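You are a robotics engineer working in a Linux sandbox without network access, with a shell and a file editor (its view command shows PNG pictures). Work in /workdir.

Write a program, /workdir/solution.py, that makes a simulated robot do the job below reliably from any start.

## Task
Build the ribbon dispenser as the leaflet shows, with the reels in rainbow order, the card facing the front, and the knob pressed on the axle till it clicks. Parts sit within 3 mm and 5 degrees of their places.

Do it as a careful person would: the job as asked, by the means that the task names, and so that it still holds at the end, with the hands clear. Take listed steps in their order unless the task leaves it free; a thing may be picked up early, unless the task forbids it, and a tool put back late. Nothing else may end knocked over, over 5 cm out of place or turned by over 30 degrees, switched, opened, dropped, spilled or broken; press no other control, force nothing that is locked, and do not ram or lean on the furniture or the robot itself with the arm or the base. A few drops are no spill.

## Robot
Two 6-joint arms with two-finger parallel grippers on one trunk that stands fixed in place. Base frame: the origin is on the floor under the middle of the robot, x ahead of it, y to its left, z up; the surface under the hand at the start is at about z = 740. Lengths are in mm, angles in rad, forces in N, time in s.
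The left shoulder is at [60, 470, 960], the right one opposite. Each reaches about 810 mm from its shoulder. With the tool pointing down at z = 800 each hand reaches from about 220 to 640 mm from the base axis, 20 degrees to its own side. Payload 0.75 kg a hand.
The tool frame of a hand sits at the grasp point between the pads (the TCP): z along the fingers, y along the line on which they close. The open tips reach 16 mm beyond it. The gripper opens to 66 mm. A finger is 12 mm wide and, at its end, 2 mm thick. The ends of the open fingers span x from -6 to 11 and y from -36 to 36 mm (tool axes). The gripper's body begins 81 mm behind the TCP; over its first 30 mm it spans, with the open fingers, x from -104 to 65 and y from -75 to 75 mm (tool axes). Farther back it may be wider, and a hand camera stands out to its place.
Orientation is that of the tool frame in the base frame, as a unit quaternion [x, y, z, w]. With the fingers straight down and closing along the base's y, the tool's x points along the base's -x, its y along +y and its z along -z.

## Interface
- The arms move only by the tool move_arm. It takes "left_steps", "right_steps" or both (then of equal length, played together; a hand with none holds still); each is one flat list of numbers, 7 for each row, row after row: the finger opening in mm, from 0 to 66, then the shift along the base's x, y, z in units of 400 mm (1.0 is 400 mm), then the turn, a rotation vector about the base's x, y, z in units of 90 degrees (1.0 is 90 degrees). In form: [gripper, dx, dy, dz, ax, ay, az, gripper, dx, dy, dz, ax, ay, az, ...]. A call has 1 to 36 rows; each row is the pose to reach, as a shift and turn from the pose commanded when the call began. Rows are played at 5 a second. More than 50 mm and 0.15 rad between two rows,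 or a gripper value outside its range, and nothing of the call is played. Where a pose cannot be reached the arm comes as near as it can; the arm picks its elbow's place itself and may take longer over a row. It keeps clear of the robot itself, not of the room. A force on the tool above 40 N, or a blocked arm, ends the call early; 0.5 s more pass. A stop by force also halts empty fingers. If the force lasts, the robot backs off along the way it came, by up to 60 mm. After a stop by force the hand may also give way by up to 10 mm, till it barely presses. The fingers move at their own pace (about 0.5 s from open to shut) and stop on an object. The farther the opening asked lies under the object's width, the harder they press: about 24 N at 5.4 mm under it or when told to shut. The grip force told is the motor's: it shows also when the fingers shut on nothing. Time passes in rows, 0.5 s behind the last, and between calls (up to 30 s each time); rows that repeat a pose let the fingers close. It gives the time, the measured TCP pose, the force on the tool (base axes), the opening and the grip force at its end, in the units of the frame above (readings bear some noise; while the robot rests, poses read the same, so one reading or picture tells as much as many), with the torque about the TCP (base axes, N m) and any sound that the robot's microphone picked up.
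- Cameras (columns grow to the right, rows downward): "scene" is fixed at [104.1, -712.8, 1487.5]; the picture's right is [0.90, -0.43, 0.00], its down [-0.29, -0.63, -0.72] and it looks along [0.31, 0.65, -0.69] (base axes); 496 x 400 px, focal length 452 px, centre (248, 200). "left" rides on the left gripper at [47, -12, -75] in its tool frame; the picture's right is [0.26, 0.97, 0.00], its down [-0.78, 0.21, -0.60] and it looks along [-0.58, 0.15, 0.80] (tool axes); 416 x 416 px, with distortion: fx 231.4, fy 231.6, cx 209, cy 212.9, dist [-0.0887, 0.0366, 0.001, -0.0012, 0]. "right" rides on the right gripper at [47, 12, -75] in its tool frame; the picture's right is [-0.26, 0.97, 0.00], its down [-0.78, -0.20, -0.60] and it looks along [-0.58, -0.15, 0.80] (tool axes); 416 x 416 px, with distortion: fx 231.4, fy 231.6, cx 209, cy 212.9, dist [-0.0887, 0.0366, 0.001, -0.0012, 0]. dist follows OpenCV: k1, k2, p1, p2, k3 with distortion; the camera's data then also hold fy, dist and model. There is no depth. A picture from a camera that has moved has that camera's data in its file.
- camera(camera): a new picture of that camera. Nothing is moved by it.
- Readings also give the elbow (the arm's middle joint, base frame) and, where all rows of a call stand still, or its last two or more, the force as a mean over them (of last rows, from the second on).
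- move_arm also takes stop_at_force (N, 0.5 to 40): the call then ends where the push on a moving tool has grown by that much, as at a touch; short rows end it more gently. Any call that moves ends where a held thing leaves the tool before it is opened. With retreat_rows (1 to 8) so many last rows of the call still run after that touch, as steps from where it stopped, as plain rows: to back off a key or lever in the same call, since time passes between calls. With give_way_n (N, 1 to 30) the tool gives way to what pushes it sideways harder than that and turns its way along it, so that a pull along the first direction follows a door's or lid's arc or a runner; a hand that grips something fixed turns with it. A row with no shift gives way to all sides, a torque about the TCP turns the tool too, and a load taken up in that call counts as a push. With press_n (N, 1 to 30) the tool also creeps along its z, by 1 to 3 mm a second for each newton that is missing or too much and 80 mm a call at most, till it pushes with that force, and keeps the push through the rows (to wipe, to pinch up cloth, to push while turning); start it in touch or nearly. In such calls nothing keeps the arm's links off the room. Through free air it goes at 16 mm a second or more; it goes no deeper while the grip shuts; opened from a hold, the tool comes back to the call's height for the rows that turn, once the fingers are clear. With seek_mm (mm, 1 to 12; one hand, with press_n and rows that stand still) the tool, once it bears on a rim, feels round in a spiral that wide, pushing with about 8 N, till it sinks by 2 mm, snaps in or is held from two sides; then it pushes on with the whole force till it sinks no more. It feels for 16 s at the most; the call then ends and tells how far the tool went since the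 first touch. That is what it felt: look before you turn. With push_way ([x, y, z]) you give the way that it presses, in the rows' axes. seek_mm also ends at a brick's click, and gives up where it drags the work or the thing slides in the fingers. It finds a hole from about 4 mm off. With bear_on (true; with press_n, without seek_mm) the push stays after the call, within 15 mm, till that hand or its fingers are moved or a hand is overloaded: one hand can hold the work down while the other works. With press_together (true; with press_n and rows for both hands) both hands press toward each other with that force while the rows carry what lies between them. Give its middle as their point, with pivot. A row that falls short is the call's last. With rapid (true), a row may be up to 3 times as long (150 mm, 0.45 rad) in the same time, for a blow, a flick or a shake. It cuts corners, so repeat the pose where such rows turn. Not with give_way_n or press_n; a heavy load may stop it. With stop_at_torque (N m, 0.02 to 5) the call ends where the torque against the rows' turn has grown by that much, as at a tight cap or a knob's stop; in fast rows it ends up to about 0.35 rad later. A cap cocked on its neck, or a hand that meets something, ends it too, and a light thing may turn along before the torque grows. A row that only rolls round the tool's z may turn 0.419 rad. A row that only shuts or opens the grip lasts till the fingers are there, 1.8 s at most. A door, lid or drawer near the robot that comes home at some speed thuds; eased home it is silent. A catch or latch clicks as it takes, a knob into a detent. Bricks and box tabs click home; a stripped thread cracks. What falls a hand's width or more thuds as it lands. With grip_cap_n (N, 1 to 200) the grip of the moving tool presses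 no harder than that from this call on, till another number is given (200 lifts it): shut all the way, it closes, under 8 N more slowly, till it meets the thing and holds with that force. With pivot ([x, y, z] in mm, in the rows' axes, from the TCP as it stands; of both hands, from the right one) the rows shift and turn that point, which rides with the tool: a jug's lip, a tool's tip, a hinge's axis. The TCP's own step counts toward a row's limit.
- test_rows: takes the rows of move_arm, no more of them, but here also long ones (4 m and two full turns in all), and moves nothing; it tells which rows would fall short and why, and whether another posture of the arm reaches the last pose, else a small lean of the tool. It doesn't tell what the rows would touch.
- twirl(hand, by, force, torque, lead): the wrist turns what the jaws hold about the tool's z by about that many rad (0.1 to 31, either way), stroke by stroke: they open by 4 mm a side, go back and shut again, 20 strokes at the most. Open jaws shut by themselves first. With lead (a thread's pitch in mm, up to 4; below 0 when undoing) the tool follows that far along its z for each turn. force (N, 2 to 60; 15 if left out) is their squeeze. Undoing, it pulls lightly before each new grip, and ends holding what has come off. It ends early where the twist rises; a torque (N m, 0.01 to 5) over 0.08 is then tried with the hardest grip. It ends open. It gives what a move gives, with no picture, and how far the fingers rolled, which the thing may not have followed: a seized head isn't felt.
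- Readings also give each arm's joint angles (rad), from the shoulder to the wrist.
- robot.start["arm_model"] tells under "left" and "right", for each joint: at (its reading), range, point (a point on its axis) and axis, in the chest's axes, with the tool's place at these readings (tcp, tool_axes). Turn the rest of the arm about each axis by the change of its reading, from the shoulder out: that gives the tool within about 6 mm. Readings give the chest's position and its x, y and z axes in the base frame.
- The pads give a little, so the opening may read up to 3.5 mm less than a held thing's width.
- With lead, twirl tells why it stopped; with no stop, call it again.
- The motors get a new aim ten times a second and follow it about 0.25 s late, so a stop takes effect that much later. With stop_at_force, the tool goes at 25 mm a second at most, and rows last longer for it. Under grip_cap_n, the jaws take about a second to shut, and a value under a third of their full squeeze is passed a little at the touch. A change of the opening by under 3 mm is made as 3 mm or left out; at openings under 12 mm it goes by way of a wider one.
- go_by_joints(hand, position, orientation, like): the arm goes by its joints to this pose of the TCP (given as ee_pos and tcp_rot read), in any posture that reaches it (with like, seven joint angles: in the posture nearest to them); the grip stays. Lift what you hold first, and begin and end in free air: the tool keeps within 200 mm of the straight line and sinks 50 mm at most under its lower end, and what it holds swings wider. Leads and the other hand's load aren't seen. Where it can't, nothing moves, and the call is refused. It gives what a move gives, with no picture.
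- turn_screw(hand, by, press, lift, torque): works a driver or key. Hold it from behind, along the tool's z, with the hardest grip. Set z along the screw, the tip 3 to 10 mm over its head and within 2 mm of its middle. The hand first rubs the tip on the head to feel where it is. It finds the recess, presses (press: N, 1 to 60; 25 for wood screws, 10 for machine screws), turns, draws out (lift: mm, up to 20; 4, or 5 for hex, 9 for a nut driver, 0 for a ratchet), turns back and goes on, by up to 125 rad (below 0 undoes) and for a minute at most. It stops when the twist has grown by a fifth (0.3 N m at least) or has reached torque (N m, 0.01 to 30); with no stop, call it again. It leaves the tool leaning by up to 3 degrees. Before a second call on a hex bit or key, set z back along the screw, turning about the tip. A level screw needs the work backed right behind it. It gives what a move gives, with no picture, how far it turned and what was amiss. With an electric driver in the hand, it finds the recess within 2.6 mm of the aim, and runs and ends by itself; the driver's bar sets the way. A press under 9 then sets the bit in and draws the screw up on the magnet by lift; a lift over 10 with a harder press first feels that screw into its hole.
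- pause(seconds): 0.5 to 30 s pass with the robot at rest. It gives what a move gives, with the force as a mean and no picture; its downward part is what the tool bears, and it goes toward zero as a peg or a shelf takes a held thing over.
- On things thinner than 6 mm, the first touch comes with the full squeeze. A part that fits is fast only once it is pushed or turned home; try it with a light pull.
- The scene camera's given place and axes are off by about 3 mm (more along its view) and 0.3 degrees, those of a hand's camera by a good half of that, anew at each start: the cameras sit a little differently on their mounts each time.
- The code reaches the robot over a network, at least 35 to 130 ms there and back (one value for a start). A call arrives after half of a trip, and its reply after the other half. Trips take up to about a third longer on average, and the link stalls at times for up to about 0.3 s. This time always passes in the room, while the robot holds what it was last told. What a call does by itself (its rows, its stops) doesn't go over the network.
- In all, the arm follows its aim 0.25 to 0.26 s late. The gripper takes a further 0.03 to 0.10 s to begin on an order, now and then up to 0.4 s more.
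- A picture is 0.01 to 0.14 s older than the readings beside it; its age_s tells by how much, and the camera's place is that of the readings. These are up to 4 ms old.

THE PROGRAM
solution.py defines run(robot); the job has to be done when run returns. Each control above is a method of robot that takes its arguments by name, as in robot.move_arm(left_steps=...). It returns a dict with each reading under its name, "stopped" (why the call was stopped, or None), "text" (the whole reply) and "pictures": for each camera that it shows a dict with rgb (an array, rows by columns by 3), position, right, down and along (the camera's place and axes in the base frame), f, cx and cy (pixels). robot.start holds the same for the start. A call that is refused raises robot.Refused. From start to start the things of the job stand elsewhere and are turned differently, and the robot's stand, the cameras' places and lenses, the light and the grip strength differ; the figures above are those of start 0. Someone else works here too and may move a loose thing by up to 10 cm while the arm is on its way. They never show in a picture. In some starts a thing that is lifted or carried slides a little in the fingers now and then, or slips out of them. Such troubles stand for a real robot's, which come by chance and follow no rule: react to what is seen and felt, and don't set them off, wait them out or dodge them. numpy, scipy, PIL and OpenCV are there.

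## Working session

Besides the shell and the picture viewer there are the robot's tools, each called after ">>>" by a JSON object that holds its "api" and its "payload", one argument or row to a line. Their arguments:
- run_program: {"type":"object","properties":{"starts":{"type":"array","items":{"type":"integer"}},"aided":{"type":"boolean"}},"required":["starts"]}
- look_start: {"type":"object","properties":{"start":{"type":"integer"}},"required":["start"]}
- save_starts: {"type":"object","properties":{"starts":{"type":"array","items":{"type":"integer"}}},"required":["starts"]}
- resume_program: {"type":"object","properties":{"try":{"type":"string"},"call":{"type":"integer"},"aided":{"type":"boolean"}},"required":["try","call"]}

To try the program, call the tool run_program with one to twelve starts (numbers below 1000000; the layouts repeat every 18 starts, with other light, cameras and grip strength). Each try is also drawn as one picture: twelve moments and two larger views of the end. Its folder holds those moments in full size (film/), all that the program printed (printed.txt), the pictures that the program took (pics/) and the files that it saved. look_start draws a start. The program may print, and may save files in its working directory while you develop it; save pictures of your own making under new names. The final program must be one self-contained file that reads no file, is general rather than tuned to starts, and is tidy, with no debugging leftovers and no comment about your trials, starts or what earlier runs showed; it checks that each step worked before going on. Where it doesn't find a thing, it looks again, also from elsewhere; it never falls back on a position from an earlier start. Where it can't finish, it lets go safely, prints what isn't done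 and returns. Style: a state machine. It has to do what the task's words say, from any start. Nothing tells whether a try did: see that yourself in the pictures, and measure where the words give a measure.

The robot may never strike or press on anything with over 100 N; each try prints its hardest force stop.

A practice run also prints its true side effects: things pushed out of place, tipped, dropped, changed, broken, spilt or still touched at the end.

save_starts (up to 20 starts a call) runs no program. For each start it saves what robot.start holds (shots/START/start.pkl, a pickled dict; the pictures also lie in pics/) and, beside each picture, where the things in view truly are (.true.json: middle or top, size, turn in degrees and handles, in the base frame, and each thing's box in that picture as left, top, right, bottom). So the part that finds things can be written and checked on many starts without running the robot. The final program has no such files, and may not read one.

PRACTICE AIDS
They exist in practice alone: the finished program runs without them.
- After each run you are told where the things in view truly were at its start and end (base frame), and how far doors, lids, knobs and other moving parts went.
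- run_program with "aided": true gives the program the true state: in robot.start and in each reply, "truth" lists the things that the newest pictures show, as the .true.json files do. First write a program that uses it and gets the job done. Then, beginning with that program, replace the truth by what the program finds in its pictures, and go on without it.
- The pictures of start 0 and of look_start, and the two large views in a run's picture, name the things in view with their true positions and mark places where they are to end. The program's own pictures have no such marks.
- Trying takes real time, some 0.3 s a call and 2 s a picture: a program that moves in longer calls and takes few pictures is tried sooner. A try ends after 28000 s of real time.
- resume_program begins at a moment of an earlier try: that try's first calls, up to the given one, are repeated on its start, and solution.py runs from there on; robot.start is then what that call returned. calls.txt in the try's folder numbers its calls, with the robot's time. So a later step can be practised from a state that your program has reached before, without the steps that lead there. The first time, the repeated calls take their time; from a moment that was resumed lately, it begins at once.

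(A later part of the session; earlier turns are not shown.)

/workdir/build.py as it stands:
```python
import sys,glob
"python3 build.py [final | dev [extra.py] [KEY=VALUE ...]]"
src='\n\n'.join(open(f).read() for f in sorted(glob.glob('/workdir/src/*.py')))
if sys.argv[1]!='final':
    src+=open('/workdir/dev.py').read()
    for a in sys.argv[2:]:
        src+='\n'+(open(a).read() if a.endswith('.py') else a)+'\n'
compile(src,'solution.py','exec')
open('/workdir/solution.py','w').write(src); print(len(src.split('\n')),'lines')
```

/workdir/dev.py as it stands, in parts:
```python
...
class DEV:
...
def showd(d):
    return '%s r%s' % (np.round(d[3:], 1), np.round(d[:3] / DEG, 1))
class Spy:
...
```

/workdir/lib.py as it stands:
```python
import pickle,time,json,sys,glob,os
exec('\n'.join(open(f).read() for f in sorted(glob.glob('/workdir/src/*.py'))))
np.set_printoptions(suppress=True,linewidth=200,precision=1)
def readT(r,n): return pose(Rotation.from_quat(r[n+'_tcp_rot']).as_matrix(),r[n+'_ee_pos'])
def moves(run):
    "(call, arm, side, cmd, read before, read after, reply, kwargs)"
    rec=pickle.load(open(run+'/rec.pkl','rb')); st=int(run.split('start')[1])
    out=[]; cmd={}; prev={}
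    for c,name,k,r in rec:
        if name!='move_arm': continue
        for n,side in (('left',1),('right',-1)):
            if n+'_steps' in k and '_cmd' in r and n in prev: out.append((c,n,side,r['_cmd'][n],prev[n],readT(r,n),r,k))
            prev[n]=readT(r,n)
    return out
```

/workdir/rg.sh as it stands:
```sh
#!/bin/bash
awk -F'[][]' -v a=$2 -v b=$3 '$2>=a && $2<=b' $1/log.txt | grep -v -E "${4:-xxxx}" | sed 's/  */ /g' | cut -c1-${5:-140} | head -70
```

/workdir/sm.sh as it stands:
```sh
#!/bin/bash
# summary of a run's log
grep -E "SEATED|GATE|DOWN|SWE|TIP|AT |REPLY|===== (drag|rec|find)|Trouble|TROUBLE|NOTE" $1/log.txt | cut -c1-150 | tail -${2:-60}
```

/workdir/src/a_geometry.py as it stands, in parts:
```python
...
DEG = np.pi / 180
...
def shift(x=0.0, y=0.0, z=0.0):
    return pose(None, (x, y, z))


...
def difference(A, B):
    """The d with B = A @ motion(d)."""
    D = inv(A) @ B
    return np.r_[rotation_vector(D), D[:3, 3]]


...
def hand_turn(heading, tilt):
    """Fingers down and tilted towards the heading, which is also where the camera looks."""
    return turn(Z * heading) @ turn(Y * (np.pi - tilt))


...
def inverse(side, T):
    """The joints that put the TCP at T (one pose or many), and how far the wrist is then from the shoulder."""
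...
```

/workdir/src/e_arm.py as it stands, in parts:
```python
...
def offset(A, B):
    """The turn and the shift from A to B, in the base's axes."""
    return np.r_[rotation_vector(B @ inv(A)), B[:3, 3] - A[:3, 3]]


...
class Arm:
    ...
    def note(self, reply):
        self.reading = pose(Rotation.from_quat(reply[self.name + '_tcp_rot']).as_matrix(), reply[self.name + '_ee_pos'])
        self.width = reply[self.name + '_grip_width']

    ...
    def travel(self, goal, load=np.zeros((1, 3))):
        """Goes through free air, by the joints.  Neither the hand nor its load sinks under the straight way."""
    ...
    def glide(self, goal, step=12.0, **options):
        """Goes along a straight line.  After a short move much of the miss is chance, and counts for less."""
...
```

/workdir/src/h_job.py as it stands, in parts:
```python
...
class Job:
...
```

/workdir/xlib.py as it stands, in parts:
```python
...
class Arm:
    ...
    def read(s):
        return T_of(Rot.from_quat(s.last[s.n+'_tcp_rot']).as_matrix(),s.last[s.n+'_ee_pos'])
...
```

```bash
cd /workdir && ./sm.sh runs/017_start18 44; ./rg.sh runs/017_start18 512 535 "xxx" 125 | sed 's/ sd .*//'
```

```text
[149]   fit LEFT_MAT score 0.89 n 466 moved [-0.3 -0.3  0.3] r[-0.  0.  0.] sd [0.1 0.2 0.2] r[0.1 0.1 0.1] 0.05s
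[175] GATE yellow reel [1.4 0.6 9.1] [1.5 0.7 9.1]
[188] GATE yellow reel [-0.6 -1.  11.6] [ 0.6  1.  11.6]
[192] DOWN yellow reel [-0.1 -0.9 -0.3]
[197] SEATED yellow reel [0.2 1.  0. ] r[ 0.  -0.2 -0.3]
[200]   fit LEFT_MAT score 0.91 n 479 moved [ 0.2 -0.4 -0.1] r[-0.1 -0.  -0. ] sd [0.1 0.2 0.3] r[0.1 0.1 0.1] 0.07s
[202]   fit LEFT_MAT score 0.92 n 527 moved [ 0.  -0.2  0.1] r[-0.1 -0.   0. ] sd [0.1 0.2 0.2] r[0.1 0.1 0.1] 0.06s
[228] GATE green reel [ 0.3  1.2 14.2] [ 0.3  1.3 14.2]
[233] DOWN green reel [-0.3 -0.7 -0.6]
[238] SEATED green reel [-0.2  0.6 -0. ] r[-0.  -0.2  0.3]
[241]   fit LEFT_MAT score 0.89 n 633 moved [ 0.  -0.1  0. ] r[-0. -0. -0.] sd [0.1 0.2 0.2] r[0.1 0.1 0.1] 0.06s
[243]   fit LEFT_MAT score 0.89 n 628 moved [-0.2 -0.2  0.3] r[-0.  0. -0.] sd [0.1 0.2 0.2] r[0.1 0.1 0.1] 0.06s
[269] GATE teal reel [ 0.4  1.6 13.7] [ 0.5  1.7 13.7]
[273] DOWN teal reel [-0.  -0.3  0.9]
[278] SEATED teal reel [ 0.   0.9 -0.2] r[ 0.  -0.1  0.3]
[281]   fit LEFT_MAT score 0.88 n 523 moved [ 0.  -0.2 -0.2] r[-0. -0.  0.] sd [0.1 0.1 0.2] r[0.1 0.1 0.1] 0.05s
[283]   fit LEFT_MAT score 0.87 n 524 moved [-0.2 -0.1 -0.2] r[-0.  0. -0.] sd [0.1 0.1 0.2] r[0.1 0.1 0.1] 0.05s
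[309] GATE blue reel [ 1.4  0.9 12.9] [ 1.6  0.9 12.9]
[325] GATE blue reel [-0.4  0.  10.6] [ 0.4  0.1 10.6]
[329] DOWN blue reel [ 0.3 -0.9 -0.7]
[334] SEATED blue reel [ 0.8  0.4 -0.3] r[-0.  -0.1  0.1]
[337]   fit LEFT_MAT score 0.89 n 524 moved [ 0.2 -0.3 -0.1] r[-0. -0.  0.] sd [0.1 0.2 0.2] r[0.1 0.1 0.1] 0.07s
[339]   fit LEFT_MAT score 0.89 n 536 moved [ 0.  -0.1  0. ] r[-0. -0.  0.] sd [0.1 0.2 0.2] r[0.1 0.1 0.1] 0.06s
[368] GATE purple reel [-1.3  1.2 15.1] [ 1.4  1.3 15.1]
[383] GATE purple reel [ 0.3 -0.6 13.7] [ 0.3  0.6 13.7]
[387] DOWN purple reel [ 0.7 -1.   0.1]
[392] SEATED purple reel [ 0.8  1.1 -0.1] r[-0.  -0.1 -0.1]
[395]   fit LEFT_MAT score 0.86 n 265 moved [ 0.1 -0.2  0. ] r[-0. -0. -0.] sd [0.1 0.2 0.3] r[0.1 0.1 0.1] 0.03s
[397]   fit LEFT_MAT score 0.87 n 271 moved [ 0.1 -0.2 -0. ] r[-0. -0. -0.] sd [0.1 0.2 0.2] r[0.1 0.1 0.1] 0.04s
[424] GATE pink reel [ 1.2 -0.1 19.5] [ 1.4  0.2 19.5]
[438] GATE pink reel [ 0.4 -0.4 19.3] [ 0.5  0.4 19.3]
[438] DOWN pink reel [ 0.4 -0.4 19.3]
[443] SEATED pink reel [ 0.2 -0.7  0.3] r[-0.  -0.1  0.3]
[447]   fit RIGHT_MAT score 0.77 n 541 moved [1.6 1.1 0.6] r[ 0.  -0.2  0. ] sd [0.2 0.2 0.3] r[0.1 0.1 0.1] 0.19s
[449]   fit RIGHT_MAT score 0.76 n 492 moved [0.7 0.3 0.4] r[ 0.  -0.1  0. ] sd [0.2 0.2 0.3] r[0.1 0.1 0.1] 0.17s
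[474] GATE divider 1 [-0.  -0.3  5.7] [0.  0.3 5.8]
[476] DOWN divider 1 [ 1.1  0.9 -0.9]
[481] SEATED divider 1 [ 0.3  0.  -0.3] r[-1.2  0.2  0. ]
[484]   fit RIGHT_MAT score 0.74 n 731 moved [ 0.4 -0.7  0.3] r[-0.1 -0.   0. ] sd [0.2 0.2 0.3] r[0.1 0.1 0.1] 0.21s
[486]   fit RIGHT_MAT score 0.78 n 640 moved [ 0.2 -0.8  0. ] r[-0.1 -0.   0. ] sd [0.1 0.2 0.2] r[0.1 0.1 0.1] 0.20s
[509] GATE divider 2 [ 2.3 -0.3 11.5] [ 2.4  0.3 11.9]
[525] GATE divider 2 [2.1 2.4 1.8] [2.1 2.4 2. ]
    raise Trouble('the stand is not where it was')
sol.Trouble: the stand is not where it was
[512] glide right by [2. 0.2 3.5] err [0.2 1. 4.6] r[-0.1 -0.3 0.2] lead [ 2.7 3.4 23.6] F [14.6 14.1 0.1] w 2.0
[513] glide right by [-0.2 -1. -7.7] err [-0.1 1.4 2.6] r[ 0.3 -0.4 -0.2] lead [ 3.1 2.8 23.4] F [14.4 14.1 -0.3] w 2.0
[514] glide right by [ 0.1 -1.4 -10.3] err [ -2.2 -1. -11.9] r[-0.6 0.7 0.2] lead [ 2. 1.5 -3.7] F [0.5 1.6 2.8] w 2.0
[515] glide right by [2.2 1. 0. ] err [-0.8 -1. -5.2] r[-0.4 0.4 -0.2] lead [ 1.9 1.9 -3.1] F [3.6 2.5 2.9] w 2.0
[516] glide right by [0.8 1. 0. ] err [-0.8 -1.3 -3.3] r[-0.3 0.5 -0.2] lead [ 2. 2.5 -2.8] F [0.9 0.3 2.7] w 2.0
[517] glide right by [ 0.8 1.3 -2.8] err [-0. -1.2 -1.6] r[-0.4 0.1 -0.3] lead [ 1.6 2.7 -3.3] F [2.2 2. 2.9] w 2.0
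[518] fit STAND score 0.77 n 521 moved [-0.2 0.1 -0.3] r[ 0.1 0.1 -0.1]
[518] fit DIVIDER score 0.78 n 95 moved [-0. 0.2 -0.2] r[0. 0. 0.]
[519] glide right by [-1. -0.8 -4.9] err [-0.5 -1. -1.8] r[-0.4 0.2 -0.1] lead [ 2.1 3. -2.3] F [1.3 2. 3.4] w 2.0
[520] glide right by [ 0.5 1. -3. ] err [-0.6 -0.1 -2.4] r[-0. 0.1 0.3] lead [ 2.3 2.6 -0.8] F [3. 3.8 3.9] w 2.0
[521] glide right by [ 0.6 0.1 -2.4] err [-0.1 -0.4 0.3] r[-0.2 0.1 0.3] lead [ 2.1 2.8 -2.4] F [-0.1 -0.4 3.3] w 2.0
[522] fit STAND score 0.76 n 538 moved [-0.2 0.2 -0.3] r[0.1 0. 0. ]
[522] fit DIVIDER score 0.81 n 96 moved [-0. -0.1 -0.1] r[-0.1 0. -0. ]
[523] glide right by [-1. -1.7 -3.4] err [ 0.4 -0.1 0.3] r[-0.2 0. 0.3] lead [ 1.6 2.5 -2.5] F [1.9 0.2 3.6] w 2.0
[524] glide right by [-0.4 0.1 -3.7] err [-0.5 0.3 -0. ] r[ 0.1 0.1 -0. ] lead [ 2.3 2.1 -2.4] F [2.4 4. 4. ] w 2.0
[525] glide right by [ 0.5 -0.3 -3.4] err [ -1.1 -2.4 -11.2] r[-0.4 0.4 0.1] lead [ 1. 2.9 -3.2] F [2.1 1.9 3.5] w 2.0
[525] GATE divider 2 [2.1 2.4 1.8] [2.1 2.4 2. ]
[526] glide right by [ 0. 0. 10.] err [-1.2 -1.5 -8.8] r[-0.4 0.6 -0. ] lead [ 4.4 5.7 19.4] F [ 7.7 6.4 -1.6] w 2.0
[527] glide right by [ 1.2 1.5 82. ] err [ -1.5 -0.3 -11.3] r[-0.5 0.8 0.3] lead [ 3.8 4.5 27.4] F [-1.7 -1.5 -6.4] w 2.0
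[528] glide right by [ 2.7 2.7 -0.7] err [2.6 0.7 5.1] r[ 0.2 -0.3 -0.5] lead [ 1.3 3.7 22.5] F [14.6 13.1 0.1] w 2.0
[529] glide right by [-2.6 -0.7 -7.8] err [ 2.2 -0.3 2.8] r[ 0.1 -0.4 -0.4] lead [ 0.7 4.5 22.4] F [15.2 13.9 -0.3] w 2.0
[530] glide right by [ -2.2 0.3 -10.7] err [ -2.7 -1.9 -12.9] r[-0.8 0.9 -0.3] lead [ 1.1 3.4 -2.6] F [0.9 0.4 3.8] w 2.0
[531] glide right by [2.7 1.9 0. ] err [-3.1 -2.4 -8.3] r[-1. 1.1 0.1] lead [2.9 4.7 1. ] F [-7.3 -7.4 0.7] w 2.0
[532] glide right by [3.1 2.4 0. ] err [-1.4 0.7 -2.4] r[-0.2 0.5 0.3] lead [ 2.6 2.6 -1.3] F [-2. -1.8 2. ] w 2.0
[533] glide right by [ 1.4 -0.7 0. ] err [-0.5 0.6 -5. ] r[-0.1 0.1 0.1] lead [2.3 2.4 2.3] F [5.7 5. 2.6] w 2.0
[534] fit STAND score 0.64 n 519 moved [ 2.4 1.9 -0.6] r[ 0.1 -0.1 -0.6]
[534] Traceback (most recent call last):
```

```bash
cd /workdir && sed -i 's/|TIP|AT \//|TIP|\\] AT \//; s/|TIP|AT |/|TIP|\\] AT |/' sm.sh && cat sm.sh | tail -1; grep "travel right" runs/017_start18/log.txt | tail -3; cat > t29.py <<'E'
exec(open('lib.py').read())
np.set_printoptions(precision=0,formatter={'float':lambda v:'%5.0f'%v})
M=moves('runs/017_start18'); prev=None
for c,n,side,cmd,a,b,r,k in M:
    if n!='right': continue
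    (qb,sb),(qc,sc)=(inverse(side,T) for T in (b,cmd)); key=[x for x in r if x.startswith('right_joint')][0]; qj=np.array(r[key])[[0,1,3,4,5,6]]
    if prev is not None and (505<=c<=533): print(c,'%.1f %.1f'%(sb,sc),'dcmd',(qc-prev)*1e3,'dqj',(qj-pj)*1e3,'lead',(qc-qj)*1e3, (qc-qb)[1]*1e3//1)
    prev=qc; pj=qj
print(qj*1e3)
E
python3 t29.py
```

```text
grep -E "SEATED|GATE|DOWN|SWE|TIP|\] AT |REPLY|===== (drag|rec|find)|Trouble|TROUBLE|NOTE" $1/log.txt | cut -c1-150 | tail -${2:-60}
[462]   travel right [483.3 -14.7 893.4] margin 18 err [-2.  -4.7 -2.2] r[-0.5  1.8  0.1]
[483]   travel right [ 522.2 -259.4  886.5] margin 108 err [ -4.4  -1.6 -13.8] r[-0.1  1.7  0.6]
[499]   travel right [459.4 -19.6 893.9] margin 20 err [-1.4 -5.3 -2.7] r[-0.6  1.8  0.3]
505 558.1 556.7 dcmd [   -1     3     8     6   -13    -8] dqj [    0     0    14    10   -12    -7] lead [    8    -5    14    -8   -36     1] -4.0
507 557.7 556.0 dcmd [   -1     9     6     7   -17   -13] dqj [    0     5     3     4   -12    -8] lead [    7    -1    17    -6   -41    -3] -2.0
508 556.9 555.4 dcmd [   -1    22     4     3   -11    -7] dqj [    0    25     9     5   -16   -14] lead [    6    -4    13    -7   -36     4] -4.0
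510 559.2 558.6 dcmd [    3   -24   -27    -7    29    16] dqj [    0    -2   -24     0    28     8] lead [    9   -26    10   -15   -35    12] -24.0
511 572.2 570.4 dcmd [    1   -60  -107   -31   152    75] dqj [    2   -29  -119   -32   157    81] lead [    8   -58    21   -13   -40     7] -56.0
512 566.7 563.1 dcmd [   -2   -39    68    11   -69   -34] dqj [    0   -41    54     6   -58   -28] lead [    5   -56    36    -8   -51     1] -55.0
513 563.8 561.7 dcmd [   -1     3    13     4   -13    -6] dqj [    0    -1    26     7   -28    -7] lead [    4   -52    22   -11   -37     2] -49.0
514 561.7 560.4 dcmd [   -1    77    11     3   -14   -10] dqj [   -2    26    21     5   -20   -18] lead [    5    -1    12   -13   -31    10] 0.0
515 560.4 559.0 dcmd [   -1     3    12     4   -22    -9] dqj [   -1     3    11     2   -20    -1] lead [    5    -2    13   -11   -33     2] -1.0
516 559.7 558.3 dcmd [    0     3     6     2   -11    -7] dqj [    0     6     3     1    -7    -4] lead [    6    -5    16    -9   -37    -2] -1.0
517 558.7 557.5 dcmd [    0     5     7     3   -14    -8] dqj [    0     1     9     0   -15    -7] lead [    6    -1    15    -6   -36    -3] 0.0
519 558.2 556.7 dcmd [   -0     7     7     4   -14    -8] dqj [    0    11     3     2   -11    -7] lead [    6    -5    18    -4   -39    -4] -2.0
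520 557.4 556.0 dcmd [   -0     5     6     4   -12    -7] dqj [    0     5     9     9   -14   -16] lead [    6    -5    15    -9   -38     5] -5.0
521 557.7 555.4 dcmd [    0     4     5     1   -10    -3] dqj [    0     3     2     0    -5    -3] lead [    6    -4    18    -8   -43     5] -5.0
523 557.6 554.4 dcmd [   -1     2     8     5   -12    -6] dqj [    0     6     0     2    -7    -4] lead [    5    -8    26    -4   -48     3] -8.0
524 555.7 553.4 dcmd [    0     2     8     4   -12    -4] dqj [    0     1    14     8   -16    -5] lead [    5    -6    20    -9   -44     4] -5.0
525 554.1 553.1 dcmd [   -0    25     2     1    -7    -4] dqj [   -2    18    12     2   -19   -12] lead [    7     0    11   -10   -31    13] 1.0
526 555.0 553.3 dcmd [   -1   -39    -1    -3    13     4] dqj [   -2     0    -3    -2    18     7] lead [    8   -39    12   -10   -36    10] -39.0
527 567.2 565.6 dcmd [    1   -85  -107   -35   167    83] dqj [    2   -72  -109   -31   167    80] lead [    6   -52    15   -14   -36    13] -53.0
528 566.4 563.2 dcmd [    2    -9    22     2   -40    -9] dqj [    0    -7     4    -2   -31     0] lead [    8   -54    32   -10   -45     4] -52.0
529 564.4 561.9 dcmd [    1     3    12     3    -9    -8] dqj [    0    -1    19     2   -16    -7] lead [    9   -50    25    -9   -38     3] -48.0
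530 560.8 560.2 dcmd [    1    74    15     5   -17   -11] dqj [    3    22    33     7   -30   -12] lead [    7     1     7   -11   -26     3] 2.0
531 560.4 559.1 dcmd [   -1     5    10     5   -23   -16] dqj [    0    14     2     0    -3   -12] lead [    6    -8    15    -6   -46    -0] -6.0
532 560.2 557.8 dcmd [   -0     3    11     5   -24   -11] dqj [   -1     7    -2    10   -18   -14] lead [    7   -12    28   -10   -51     2] -8.0
533 558.6 556.9 dcmd [   -0    -1     7    -0   -10    -2] dqj [    0     0    16     0   -24    -5] lead [    6   -13    19   -11   -37     5] -11.0
[  737   841   988   436  1063 -1183]
```

```bash
cd /workdir && cat > t30.py <<'E'
exec(open('lib.py').read())
for run in ('runs/015_start9','runs/017_start18'):
  M=moves(run)
  for arm in ('left','right'):
    print(run,arm); out=[]
    for c,n,side,cmd,a,b,r,k in M:
        if n!=arm: continue
        out.append((c,difference(b,cmd)[:3]/DEG,offset(b,cmd)[3:],inverse(side,b)[0][5],len(k[n+'_steps'])//7,inverse(side,cmd)[1]))
    big=[o for o in out if o[4]>9]
    for o in big[:14]: print('  ',o[0],'tool-frame rot lead',o[1],'pos',o[2],'q6 %.1f stretch %.0f'%(o[3],o[5]))
E
python3 t30.py | cut -c1-110; grep -l go_by_joints *.py
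```

```text
runs/015_start9 left
   11 tool-frame rot lead [-0.   0.7  0. ] pos [ 2.  -1.7 -3.5] q6 -1.3 stretch 480
   13 tool-frame rot lead [-1.8  0.5  0.1] pos [ 2.1 -0.1 -3.9] q6 1.3 stretch 476
   15 tool-frame rot lead [-0.9 -0.1 -0.2] pos [ 1.3 -2.7 -1.4] q6 0.0 stretch 541
   17 tool-frame rot lead [-1.4  0.3  1.1] pos [ 2.1 -0.  -0.1] q6 1.7 stretch 564
   19 tool-frame rot lead [-0.3  0.6 -0.4] pos [-2.1 -1.2 -4.5] q6 -1.8 stretch 567
   21 tool-frame rot lead [-0.7  0.4  0.2] pos [-3.3  0.4 -6.1] q6 -0.3 stretch 330
   35 tool-frame rot lead [-0.4 -0.3 -0.3] pos [ 3.7 -1.1 -2.2] q6 -0.4 stretch 527
   51 tool-frame rot lead [-0.  -0.4  0. ] pos [-0.8 -4.2  0.1] q6 -0.6 stretch 559
   73 tool-frame rot lead [ 0.7 -0.9 -0.6] pos [ 2.9 -0.   7.3] q6 -0.7 stretch 438
   89 tool-frame rot lead [-0.6 -0.3 -0.1] pos [-0.8 -4.6  2.6] q6 -0.6 stretch 552
   116 tool-frame rot lead [ 0.5 -0.7 -0.7] pos [ 2.5 -0.8 18. ] q6 -0.7 stretch 547
   185 tool-frame rot lead [-0.2 -0.7 -0.3] pos [ 1.7 -0.1  3.2] q6 -0.4 stretch 383
   201 tool-frame rot lead [-0.4 -0.2  0. ] pos [ 2.6 -2.2  0.8] q6 -0.4 stretch 570
   270 tool-frame rot lead [ 0.5 -1.2 -0.5] pos [ 2.5 -0.5 14.5] q6 -0.6 stretch 516
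runs/015_start9 right
   2 tool-frame rot lead [ 0.5 -0.7  0. ] pos [ 1.3  2.3 -3.6] q6 0.3 stretch 326
   24 tool-frame rot lead [ 1.7  0.3 -0.1] pos [ 3.1  0.1 -2.9] q6 -1.3 stretch 444
   26 tool-frame rot lead [0.8 0.1 0.2] pos [ 0.3  0.6 -5.4] q6 2.2 stretch 439
   28 tool-frame rot lead [ 0.8 -0.7  0. ] pos [ 4.9  2.7 -0.4] q6 0.0 stretch 520
   30 tool-frame rot lead [ 1.6 -0.2 -0.6] pos [4.6 1.5 0.9] q6 -1.8 stretch 545
   32 tool-frame rot lead [0.2 0.1 0.4] pos [-0.7  3.5  0.8] q6 1.9 stretch 552
   34 tool-frame rot lead [ 0.5 -0.1 -0. ] pos [-1.4 -0.8 -3.3] q6 0.4 stretch 330
   393 tool-frame rot lead [ 0.4 -0.8 -0.2] pos [4.8 5.  0.8] q6 0.6 stretch 524
runs/017_start18 left
   11 tool-frame rot lead [-1.5  0.7  0.4] pos [ 3.1  0.2 -4.4] q6 1.3 stretch 443
   13 tool-frame rot lead [-0.2  0.6 -0.3] pos [ 1.4 -2.  -3.5] q6 -1.3 stretch 446
   15 tool-frame rot lead [-0.9 -0.7  0.6] pos [ 1.1 -6.  -0.3] q6 0.0 stretch 520
   17 tool-frame rot lead [-1.6  0.2  0.8] pos [ 3.5 -0.8  0.1] q6 1.8 stretch 547
   19 tool-frame rot lead [-0.4  0.4 -0.2] pos [ 0.4 -3.2 -5.3] q6 -1.8 stretch 549
   21 tool-frame rot lead [-0.5  0.4  0.2] pos [-1.8  1.  -3.9] q6 -0.3 stretch 323
   63 tool-frame rot lead [-0.5 -0.1  0.2] pos [ 7.3 -0.5 -2.9] q6 -0.3 stretch 500
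   79 tool-frame rot lead [-1.5 -0.6  1. ] pos [ 3.6 -6.2  1.2] q6 0.8 stretch 562
   108 tool-frame rot lead [-0.  -1.2 -0.6] pos [ 3.9 -0.2  5.9] q6 -0.6 stretch 400
   124 tool-frame rot lead [-1.3 -0.   0.6] pos [ 1.4 -4.7  0.6] q6 0.8 stretch 551
   146 tool-frame rot lead [ 0.3 -1.3 -0.6] pos [ 2.7  0.9 14.7] q6 -0.6 stretch 509
   162 tool-frame rot lead [-1.4 -0.2  0.7] pos [ 0.1 -3.5  0.7] q6 0.6 stretch 570
   199 tool-frame rot lead [-0.5 -1.2 -0.5] pos [1.6 1.3 3.6] q6 -0.2 stretch 357
   214 tool-frame rot lead [-1.3 -0.1  0.7] pos [-0.7 -3.4  0.4] q6 0.6 stretch 560
runs/017_start18 right
   2 tool-frame rot lead [ 0.6 -0.5  0.1] pos [ 0.1  1.3 -3.4] q6 0.3 stretch 326
   24 tool-frame rot lead [0.4 0.4 0.3] pos [ 2.4  2.9 -2.6] q6 1.3 stretch 445
   26 tool-frame rot lead [ 1.8  0.4 -0.2] pos [ 3.6  0.3 -3.5] q6 -1.3 stretch 442
   28 tool-frame rot lead [ 1.  -0.3  0.2] pos [ 0.9  3.1 -3.4] q6 -0.0 stretch 452
   30 tool-frame rot lead [ 1.8  0.4 -0.8] pos [ 4.7  1.7 -0.7] q6 -1.9 stretch 561
   32 tool-frame rot lead [0.1 0.3 0.8] pos [ 0.2  3.3 -1.2] q6 2.0 stretch 560
   34 tool-frame rot lead [ 0.5 -0.6  0.2] pos [-0.6 -0.1 -3.7] q6 0.3 stretch 325
   35 tool-frame rot lead [-0.2  0.9 -0. ] pos [1.4 7.6 0.9] q6 1.5 stretch 534
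   62 tool-frame rot lead [ 0.7 -0.7  0.3] pos [ 0.2 -1.1 -3.8] q6 0.3 stretch 325
   446 tool-frame rot lead [ 0.1 -0.7  0.3] pos [ 5.   5.  -0.4] q6 1.1 stretch 433
   462 tool-frame rot lead [ 1.5 -0.2 -1. ] pos [1.4 4.5 2.5] q6 -1.3 stretch 570
   483 tool-frame rot lead [ 0.1 -1.6  0.5] pos [ 3.7  1.8 13.8] q6 0.7 stretch 446
   499 tool-frame rot lead [ 1.8 -0.3 -0.6] pos [0.8 5.  3. ] q6 -1.1 stretch 568
```

```bash
cd /workdir && cat > x2.py <<'E'
def run(robot):
    DEV.t0=time.time(); DEV.robot=robot=Spy(robot); job=Job(robot)
    for arm in job.rig.arms:
        T=shift(260,400*arm.side,1006)@hand_turn(0,0)
        r=robot.go_by_joints(hand=arm.name,position=T[:3,3].tolist(),orientation=Rotation.from_matrix(T[:3,:3]).as_quat().tolist())
        for a in job.rig.arms: a.note(r)
        arm.command=T; print(arm.name,r['t'],showd(offset(arm.reading,T)),r['text'][-150:].replace('\n',' '))
        for h in (0,70,-70,0):
            arm.travel(shift(430,300*arm.side,950)@hand_turn((h-25*arm.side)*DEG,10*DEG))
            for dz in (0,-10,-20,-30,-10,10):
                arm.glide(shift(430,300*arm.side,950+dz)@hand_turn((h-25*arm.side)*DEG,10*DEG))
                if dz in(-30,10): print(h,dz,np.round((inverse(arm.side,arm.command)[0]-inverse(arm.side,arm.reading)[0])*1e3))
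E
python3 build.py dev x2.py
```

```text
1506 lines
```

>>> {"api": "run_program", "payload": {
  "starts": [18]
}}

```text
start 18: the program ran to its end; ended at 89 s after 58 calls; force stops 0; side effects: none; picture: runs/018_start18/film.png
truly, at the start (base frame, mm): ribbon stand middle [409.0, -47.0, 776.0], turned 149.0 degrees; ribbon reel middle [515.0, 331.0, 772.0], turned 179.0 degrees; ribbon reel middle [419.0, 272.0, 772.0], turned 179.0 degrees; ribbon reel middle [514.0, 211.0, 772.0], turned 179.0 degrees; ribbon reel middle [420.0, 392.0, 772.0], turned 179.0 degrees; ribbon reel middle [419.0, 212.0, 772.0], turned 179.0 degrees; ribbon reel middle [514.0, 271.0, 772.0], turned 179.0 degrees; ribbon reel middle [420.0, 332.0, 772.0], turned 179.0 degrees; ribbon reel middle [515.0, 391.0, 772.0], turned 179.0 degrees; plywood divider middle [525.0, -212.0, 782.0], turned 2.0 degrees; plywood divider middle [526.0, -250.0, 782.0], turned 2.0 degrees; plywood divider middle [528.0, -288.0, 782.0], turned 2.0 degrees; plywood divider middle [529.0, -326.0, 782.0], turned 2.0 degrees; plywood divider middle [530.0, -364.0, 782.0], turned 2.0 degrees; plywood divider middle [532.0, -402.0, 782.0], turned 2.0 degrees; axle rod middle [438.0, -329.0, 763.0], turned -178.0 degrees
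truly, at the end (base frame, mm): ribbon stand middle [409.0, -47.0, 776.0], turned 149.0 degrees; ribbon reel middle [515.0, 331.0, 772.0], turned 179.0 degrees; ribbon reel middle [419.0, 272.0, 772.0], turned 179.0 degrees; ribbon reel middle [514.0, 211.0, 772.0], turned 179.0 degrees; ribbon reel middle [420.0, 392.0, 772.0], turned 179.0 degrees; ribbon reel middle [419.0, 212.0, 772.0], turned 179.0 degrees; ribbon reel middle [514.0, 271.0, 772.0], turned 179.0 degrees; ribbon reel middle [420.0, 332.0, 772.0], turned 179.0 degrees; ribbon reel middle [515.0, 391.0, 772.0], turned 179.0 degrees; plywood divider middle [525.0, -212.0, 782.0], turned 2.0 degrees; plywood divider middle [526.0, -250.0, 782.0], turned 2.0 degrees; plywood divider middle [528.0, -288.0, 782.0], turned 2.0 degrees; plywood divider middle [529.0, -326.0, 782.0], turned 2.0 degrees; plywood divider middle [530.0, -364.0, 782.0], turned 2.0 degrees; plywood divider middle [532.0, -402.0, 782.0], turned 2.0 degrees; plywood divider middle [533.0, -440.0, 782.0], turned 2.0 degrees
left 1.8 [-0.6  1.2  3.1] r[-0.3 -1.3 -0.2]  1.047] right_elbow: [123.0, -360.8, 1239.0] chest position: [0.0, -0.1, 960.0] chest axes: [[1.0, 0.0001, 0.0], [-0.0001, 1.0, 0.0], [0.0, 0.0, 1.0]]
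0 -30 [-0. -4.  2. -3. -6. -4.]
0 10 [  2. -37. -15.  -4.   6.   3.]
70 -30 [ 3. -1.  4.  3. -8. -6.]
70 10 [  3. -38.  -9.  -3.  -2.   1.]
-70 -30 [-0.  0. -4. -1.  1.  1.]
-70 10 [ -4. -39. -12.   3.   2.  -8.]
0 -30 [-1. -1.  1.  1. -6. -2.]
0 10 [  1. -36. -10.  -2.  -2.   3.]
right 46.4 [ 0.  -1.3  3.5] r[ 0.3 -1.1  0.1] , 1.414, 0.34] right_elbow: [-14.2, -496.1, 1256.0] chest position: [0.0, -0.1, 960.0] chest axes: [[1.0, 0.0, 0.0], [0.0, 1.0, 0.0], [0.0, 0.0, 1.0]]
0 -30 [-2. -6.  5.  1. -7.  1.]
0 10 [ -1. -35. -11.   2.  -1.   1.]
70 -30 [ -0.   1.  -3.   8.  -2. -10.]
70 10 [ -0. -40.  -7.   5.  -5.   0.]
-70 -30 [-5. -6. -3.  0.  0.  2.]
-70 10 [ -2. -39. -14.  -1.   1.  -4.]
0 -30 [ 2. -4.  4. -0. -6.  2.]
0 10 [ -0. -38. -10.   4.   1.  -2.]
```

```bash
cd /workdir; ls; wc -l src/*.py build.py dev.py; cat build.py; cat src/a_geometry.py
```

```text
ba0.py
ba1.py
ba2.py
base.py
build.py
crop.py
dev.py
dry.py
e1.py
e2.py
e3.py
e4.py
e5.py
e6.py
kits.py
lib.py
models.py
mont.py
off.py
pics
plot.py
rg.sh
runs
sheet.py
shots
sm.sh
solution.py
src
start0
t1.py
t10.py
t11.py
t12.py
t13.py
t14.py
t15.py
t16.py
t17.py
t18.py
t19.py
t2.py
t20.py
t21.py
t22.py
t23.py
t24.py
t25.py
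t26.py
t27.py
t28.py
t29.py
t3.py
t30.py
t4.py
t5.py
t6.py
t7.py
t8.py
t9.py
tmp
vis.py
x1.py
x2.py
xlib.py
  148 src/a_geometry.py
  186 src/b_shapes.py
  184 src/c_vision.py
   72 src/d_survey.py
  169 src/e_arm.py
  141 src/f_plan.py
  134 src/g_scene.py
  328 src/h_job.py
    9 build.py
  115 dev.py
 1486 total
import sys,glob
"python3 build.py [final | dev [extra.py] [KEY=VALUE ...]]"
src='\n\n'.join(open(f).read() for f in sorted(glob.glob('/workdir/src/*.py')))
if sys.argv[1]!='final':
    src+=open('/workdir/dev.py').read()
    for a in sys.argv[2:]:
        src+='\n'+(open(a).read() if a.endswith('.py') else a)+'\n'
compile(src,'solution.py','exec')
open('/workdir/solution.py','w').write(src); print(len(src.split('\n')),'lines')
"""Builds the ribbon dispenser with two arms and their hand cameras.

Everything is found by fitting edge models of the parts to the pictures.  The same pictures calibrate the
arms.  A state machine takes the leaflet's steps in order and checks each part where it has been put.
Lengths are in mm, angles in rad, poses are 4 x 4 matrices.
"""
from collections import namedtuple
from dataclasses import dataclass

import cv2
import numpy as np
from numpy.linalg import inv, norm
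from scipy.optimize import linear_sum_assignment
from scipy.spatial import cKDTree
from scipy.spatial.transform import Rotation

TABLE = 740.0
DEG = np.pi / 180
X, Y, Z = np.eye(3)


class Trouble(Exception):
    """A step did not work."""


# ---------------------------------------------------------------- geometry

def unit(v):
    return np.asarray(v, float) / norm(v)


def dot(a, b):
    return (a * b).sum(-1)


def pose(rotation=None, position=(0, 0, 0)):
    T = np.eye(4)
    if rotation is not None:
        T[:3, :3] = rotation
    T[:3, 3] = position
    return T


def shift(x=0.0, y=0.0, z=0.0):
    return pose(None, (x, y, z))


def turn(vector):
    return pose(cv2.Rodrigues(np.array(vector, float))[0])


def flat_pose(x, y, yaw, z=TABLE):
    """An upright pose, or an array of them."""
    T = np.zeros(np.shape(yaw) + (4, 4)) + np.eye(4)
    T[..., 0, 0], T[..., 0, 1], T[..., 1, 0], T[..., 1, 1] = np.cos(yaw), -np.sin(yaw), np.sin(yaw), np.cos(yaw)
    T[..., 0, 3], T[..., 1, 3], T[..., 2, 3] = x, y, z
    return T


def yaw_of(T):
    return np.arctan2(T[1, 0], T[0, 0])


def wrapped(angle):
    return (angle + np.pi) % (2 * np.pi) - np.pi


def rotation_vector(T):
    return Rotation.from_matrix(T[:3, :3]).as_rotvec()


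def motion(d):
    """The pose that turns by d[:3] and shifts by d[3:]."""
    return shift(*d[3:]) @ turn(d[:3])


def difference(A, B):
    """The d with B = A @ motion(d)."""
    D = inv(A) @ B
    return np.r_[rotation_vector(D), D[:3, 3]]


def between(A, B, share):
    return A @ motion(difference(A, B) * share)


def apply(T, points):
    return np.asarray(points, float) @ T[:3, :3].T + T[:3, 3]


def spread(turns, shifts):
    """The covariance of a pose, from standard deviations in degrees and mm."""
    return np.diag(np.r_[np.ones(3) * turns * DEG, np.ones(3) * shifts] ** 2)


def carried(cov, T):
    """The covariance of a pose that lies at T in a frame whose own pose has the given covariance."""
    J = np.zeros((6, 6))
    J[:3, :3] = J[3:, 3:] = T[:3, :3].T
    J[3:, :3] = T[:3, :3].T @ np.cross(np.eye(3), T[:3, 3]).T
    return J @ cov @ J.T


def hand_turn(heading, tilt):
    """Fingers down and tilted towards the heading, which is also where the camera looks."""
    return turn(Z * heading) @ turn(Y * (np.pi - tilt))


# ---------------------------------------------------------------- kinematics of an arm

UPPER_ARM, FOREARM, WRIST_TO_TCP, ELBOW_BEND = 305.9, 300.0, 199.7, 0.1974
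JOINT_LOW = np.array([-3.05, -1.81, 0.04, -3.05, 0.25, -3.05])
JOINT_HIGH = np.array([3.05, 1.22, 3.10, 3.05, 2.19, 3.05])
FLANGE, TCP_TO_TIPS = turn(Y * np.pi / 2), shift(2.8, 0, 16)
EASY_REACH = 588.0


def shoulder(side):
    return np.array([60.0, 470.0 * side, 960.0])


def forward(side, q):
    elbow = shift(*shoulder(side)) @ turn(Z * q[0]) @ turn(Y * (q[1] + ELBOW_BEND)) @ shift(z=UPPER_ARM)
    wrist = elbow @ turn(Y * (q[2] - ELBOW_BEND - np.pi / 2)) @ shift(FOREARM)
    return wrist @ turn(X * q[3]) @ turn(Y * q[4]) @ turn(X * q[5]) @ shift(WRIST_TO_TCP) @ FLANGE


def inverse(side, T):
    """The joints that put the TCP at T (one pose or many), and how far the wrist is then from the shoulder."""
    across, closing, along = T[..., :3, 0], T[..., :3, 1], T[..., :3, 2]
    x, y, z = np.moveaxis(T[..., :3, 3] - WRIST_TO_TCP * along - shoulder(side), -1, 0)
    stretch = np.sqrt(x * x + y * y + z * z)
    d = np.clip(stretch, 20, UPPER_ARM + FOREARM - 0.01)
    waist, lean = np.arctan2(y, x), np.arctan2(np.hypot(x, y), z)
    upper = lean - np.arccos((UPPER_ARM ** 2 + d * d - FOREARM ** 2) / (2 * UPPER_ARM * d)) - ELBOW_BEND
    fore = lean + np.arccos((FOREARM ** 2 + d * d - UPPER_ARM ** 2) / (2 * FOREARM * d))
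    ahead = np.stack([np.cos(waist) * np.sin(fore), np.sin(waist) * np.sin(fore), np.cos(fore)], -1)
    left = np.stack([-np.sin(waist), np.cos(waist), 0 * waist], -1)
    roll = np.arctan2(dot(left, along), -dot(np.cross(ahead, left), along))
    pitch = np.arccos(np.clip(dot(ahead, along), -1, 1))
    return np.stack([waist, upper, fore - upper, roll, pitch, np.arctan2(dot(ahead, closing), -dot(ahead, across))], -1), stretch


def margin(side, T):
    """By how many mm the finger tips are within easy reach at T.  A joint near its limit counts as no reach."""
    q, stretch = inverse(side, T @ inv(TCP_TO_TIPS))
    free = np.minimum(q - JOINT_LOW, JOINT_HIGH - q).min(-1) - 0.12
    return np.minimum(np.minimum(EASY_REACH - stretch, stretch - 240), free * 300)
```

```bash
cd /workdir; cat src/e_arm.py
```

```text
# ---------------------------------------------------------------- the arms

WIDE = 66.0


def offset(A, B):
    """The turn and the shift from A to B, in the base's axes."""
    return np.r_[rotation_vector(B @ inv(A)), B[:3, 3] - A[:3, 3]]


def moved(T, d):
    return pose(turn(d[:3])[:3, :3] @ T[:3, :3], T[:3, 3] + d[3:])


def raised(T, height):
    return shift(z=height) @ T


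def steps_between(A, B, step, turning=0.12):
    d = offset(A, B)
    n = int(max(norm(d[3:]) / step, norm(d[:3]) / turning)) + 1
    return [moved(A, d * k / n) for k in range(1, n + 1)]


class Rig:
    """The robot with its two arms."""

    def __init__(self, robot):
        self.robot, self.survey = robot, Survey()
        self.left, self.right = self.arms = Arm(self, 'left', 1), Arm(self, 'right', -1)

    def play(self, paths, **options):
        """Plays equally long lists of commanded poses, one for each arm that moves.  False if it was cut short."""
        for first in range(0, len(next(iter(paths.values()))), 36):
            rows = {arm.name + '_steps': arm.rows(path[first:first + 36]) for arm, path in paths.items()}
            reply = self.robot.move_arm(**rows, **options)
            self.reply, whole = reply, not reply['stopped']
            for arm in self.arms:
                arm.note(reply)
                if arm in paths:
                    arm.command = paths[arm][first:first + 36][-1] if whole else arm.reading
            if not whole:
                return False
        return True


class Arm:
    """An arm.  Goals are true poses of the finger tips; the reading and the command are the robot's own."""

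    def __init__(self, rig, name, side):
        self.rig, self.name, self.side = rig, name, side
        self.note(rig.robot.start)
        self.command, self.lead, self.opening = self.reading, np.zeros(6), WIDE
        self.camera_to_tcp = inv(Picture(rig.robot.start['pictures'][name]).read_pose) @ self.reading
        self.mount, self.mount_cov = CAMERA_MOUNT[side], spread(0.25, [1.5, 1.5, 4])

    def note(self, reply):
        self.reading = pose(Rotation.from_quat(reply[self.name + '_tcp_rot']).as_matrix(), reply[self.name + '_ee_pos'])
        self.width = reply[self.name + '_grip_width']

    @property
    def hand(self):
        return self.rig.survey.hand(self, self.reading)

    @property
    def camera(self):
        return self.hand @ self.mount

    def rows(self, path):
        d = np.array([offset(self.command, T) for T in path])
        return np.c_[np.full(len(d), self.opening), d[:, 3:] / 400, d[:, :3] / (np.pi / 2)].ravel().tolist()

    def play(self, path, **options):
        return self.rig.play({self: path}, **options)

    def grip(self, opening, rows=3):
        self.opening = opening
        self.play([self.command] * rows)

    def travel(self, goal, load=np.zeros((1, 3))):
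        """Goes through free air, by the joints.  Neither the hand nor its load sinks under the straight way."""
        def bottom(T):
            return apply(T @ TCP_TO_TIPS, load)[:, 2].min()

        end = self.rig.survey.reading(self, goal)
        a, b = inverse(self.side, self.command)[0], inverse(self.side, end)[0]
        path = [self.command]
        for share in np.linspace(0, 1, 121)[1:]:
            T = forward(self.side, a + (b - a) * share)
            T[2, 3] += max(bottom(self.command) * (1 - share) + bottom(end) * share - bottom(T), 0)
            d = offset(path[-1], T)
            if norm(d[3:]) > 28 or norm(d[:3]) > 0.09 or share == 1:
                path += steps_between(path[-1], T, 45, 0.14)
        whole = self.play(path[1:] + [end])
        self.learn(1)
        if not whole:
            raise Trouble(f'the {self.name} arm was stopped on its way')

    def aim(self, goal):
        """The command that brings the hand to the goal, given how far the joints have trailed of late.

        The shoulder has much friction, so where it has to turn back its lead is changed over at once.
        """
        now, end = (inverse(self.side, T)[0] for T in (self.reading, self.rig.survey.reading(self, goal)))
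        if end[1] > now[1] + 0.004 and self.lead[1] < 0.006:
            self.lead[1] = 0.015
        elif end[1] < now[1] - 0.008 and self.lead[1] > -0.015 and norm(offset(self.hand, goal)[3:]) > 6:
            self.lead[1] = -0.024
        return forward(self.side, np.clip(end + self.lead, JOINT_LOW, JOINT_HIGH))

    def learn(self, share):
        self.lead += share * (inverse(self.side, self.command)[0] - inverse(self.side, self.reading)[0] - self.lead)

    def glide(self, goal, step=12.0, **options):
        """Goes along a straight line.  After a short move much of the miss is chance, and counts for less."""
        length = norm(offset(self.hand, goal)[3:])
        path = steps_between(self.command, self.aim(goal), step, 0.07)
        whole = self.play(path + path[-1:], **options)
        self.learn(min(0.35 + length / 40, 1) if whole else 1)
        if not whole:
            raise Trouble(f'the {self.name} arm was stopped')

    def lower(self, goal, height, step=3.5, slant=np.zeros(3)):
        """Goes down to a height over the goal in short steps, since the joints are most exact while they keep moving.

        The way leans by the slant.  False if the hand is held up.
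        """
        now, lead = self.hand[2, 3] - goal[2, 3], None
        for level in np.linspace(now, height, max(int(np.ceil((now - height) / step)), 0) + 1)[1:]:
            level = min(level, now)
            self.glide(shift(*(Z * level + slant * (level - height))) @ goal)
            before, now = now, self.hand[2, 3] - goal[2, 3]
            if lead is None or now - level < 2 or before - now > 2.5:
                lead = self.lead.copy()
            elif now - level > 3.5 and before - now < 1.2:
                self.lead = lead
                return False
        return True

    def sweep(self, goal, sways):
        """Aims at a goal, and sways the finger tips from there by turning about the wrist, which is the nimblest joint."""
        aim = self.aim(goal)
        wrist = apply(aim, -Z * WRIST_TO_TCP)
        turns = np.cross(aim[:3, 2], sways) / (WRIST_TO_TCP + TCP_TO_TIPS[2, 3])
        self.play([shift(*wrist) @ turn(vector) @ shift(*-wrist) @ aim for vector in turns])

    def rise(self, *heights):
        start = self.hand
        for height in heights:
            self.glide(raised(start, height))

    def look(self):
        picture = Picture(self.rig.robot.camera(camera=self.name)['pictures'][self.name])
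        self.reading = picture.read_pose @ self.camera_to_tcp
        self.rig.survey.new_picture(self)
        if self.opening == WIDE and self.mount_cov[5, 5] > 0.01:
            self.find_fingers(picture)
        picture.block(apply(inv(self.mount), cloud) for cloud in finger_bodies(self.width))
        return picture

    def find_fingers(self, picture):
        """Refines the camera's place on the hand by the outlines of the open fingers."""
        edges, prior = Edges(*finger_edges(self.width)), inv(self.mount)
        starts = scattered(prior, self.mount_cov * 2, 4000)
        starts = starts[np.argsort(-picture.rate(edges, starts, 2))[:400:40]]
        fit = max((picture.fit(lambda T: edges, prior, self.mount_cov, start, (4, 3, 2, 2)) for start in starts),
                  key=lambda fit: fit.score)
        if fit.score > 0.72:
            self.mount, self.mount_cov = inv(fit.pose), fit.cov
```

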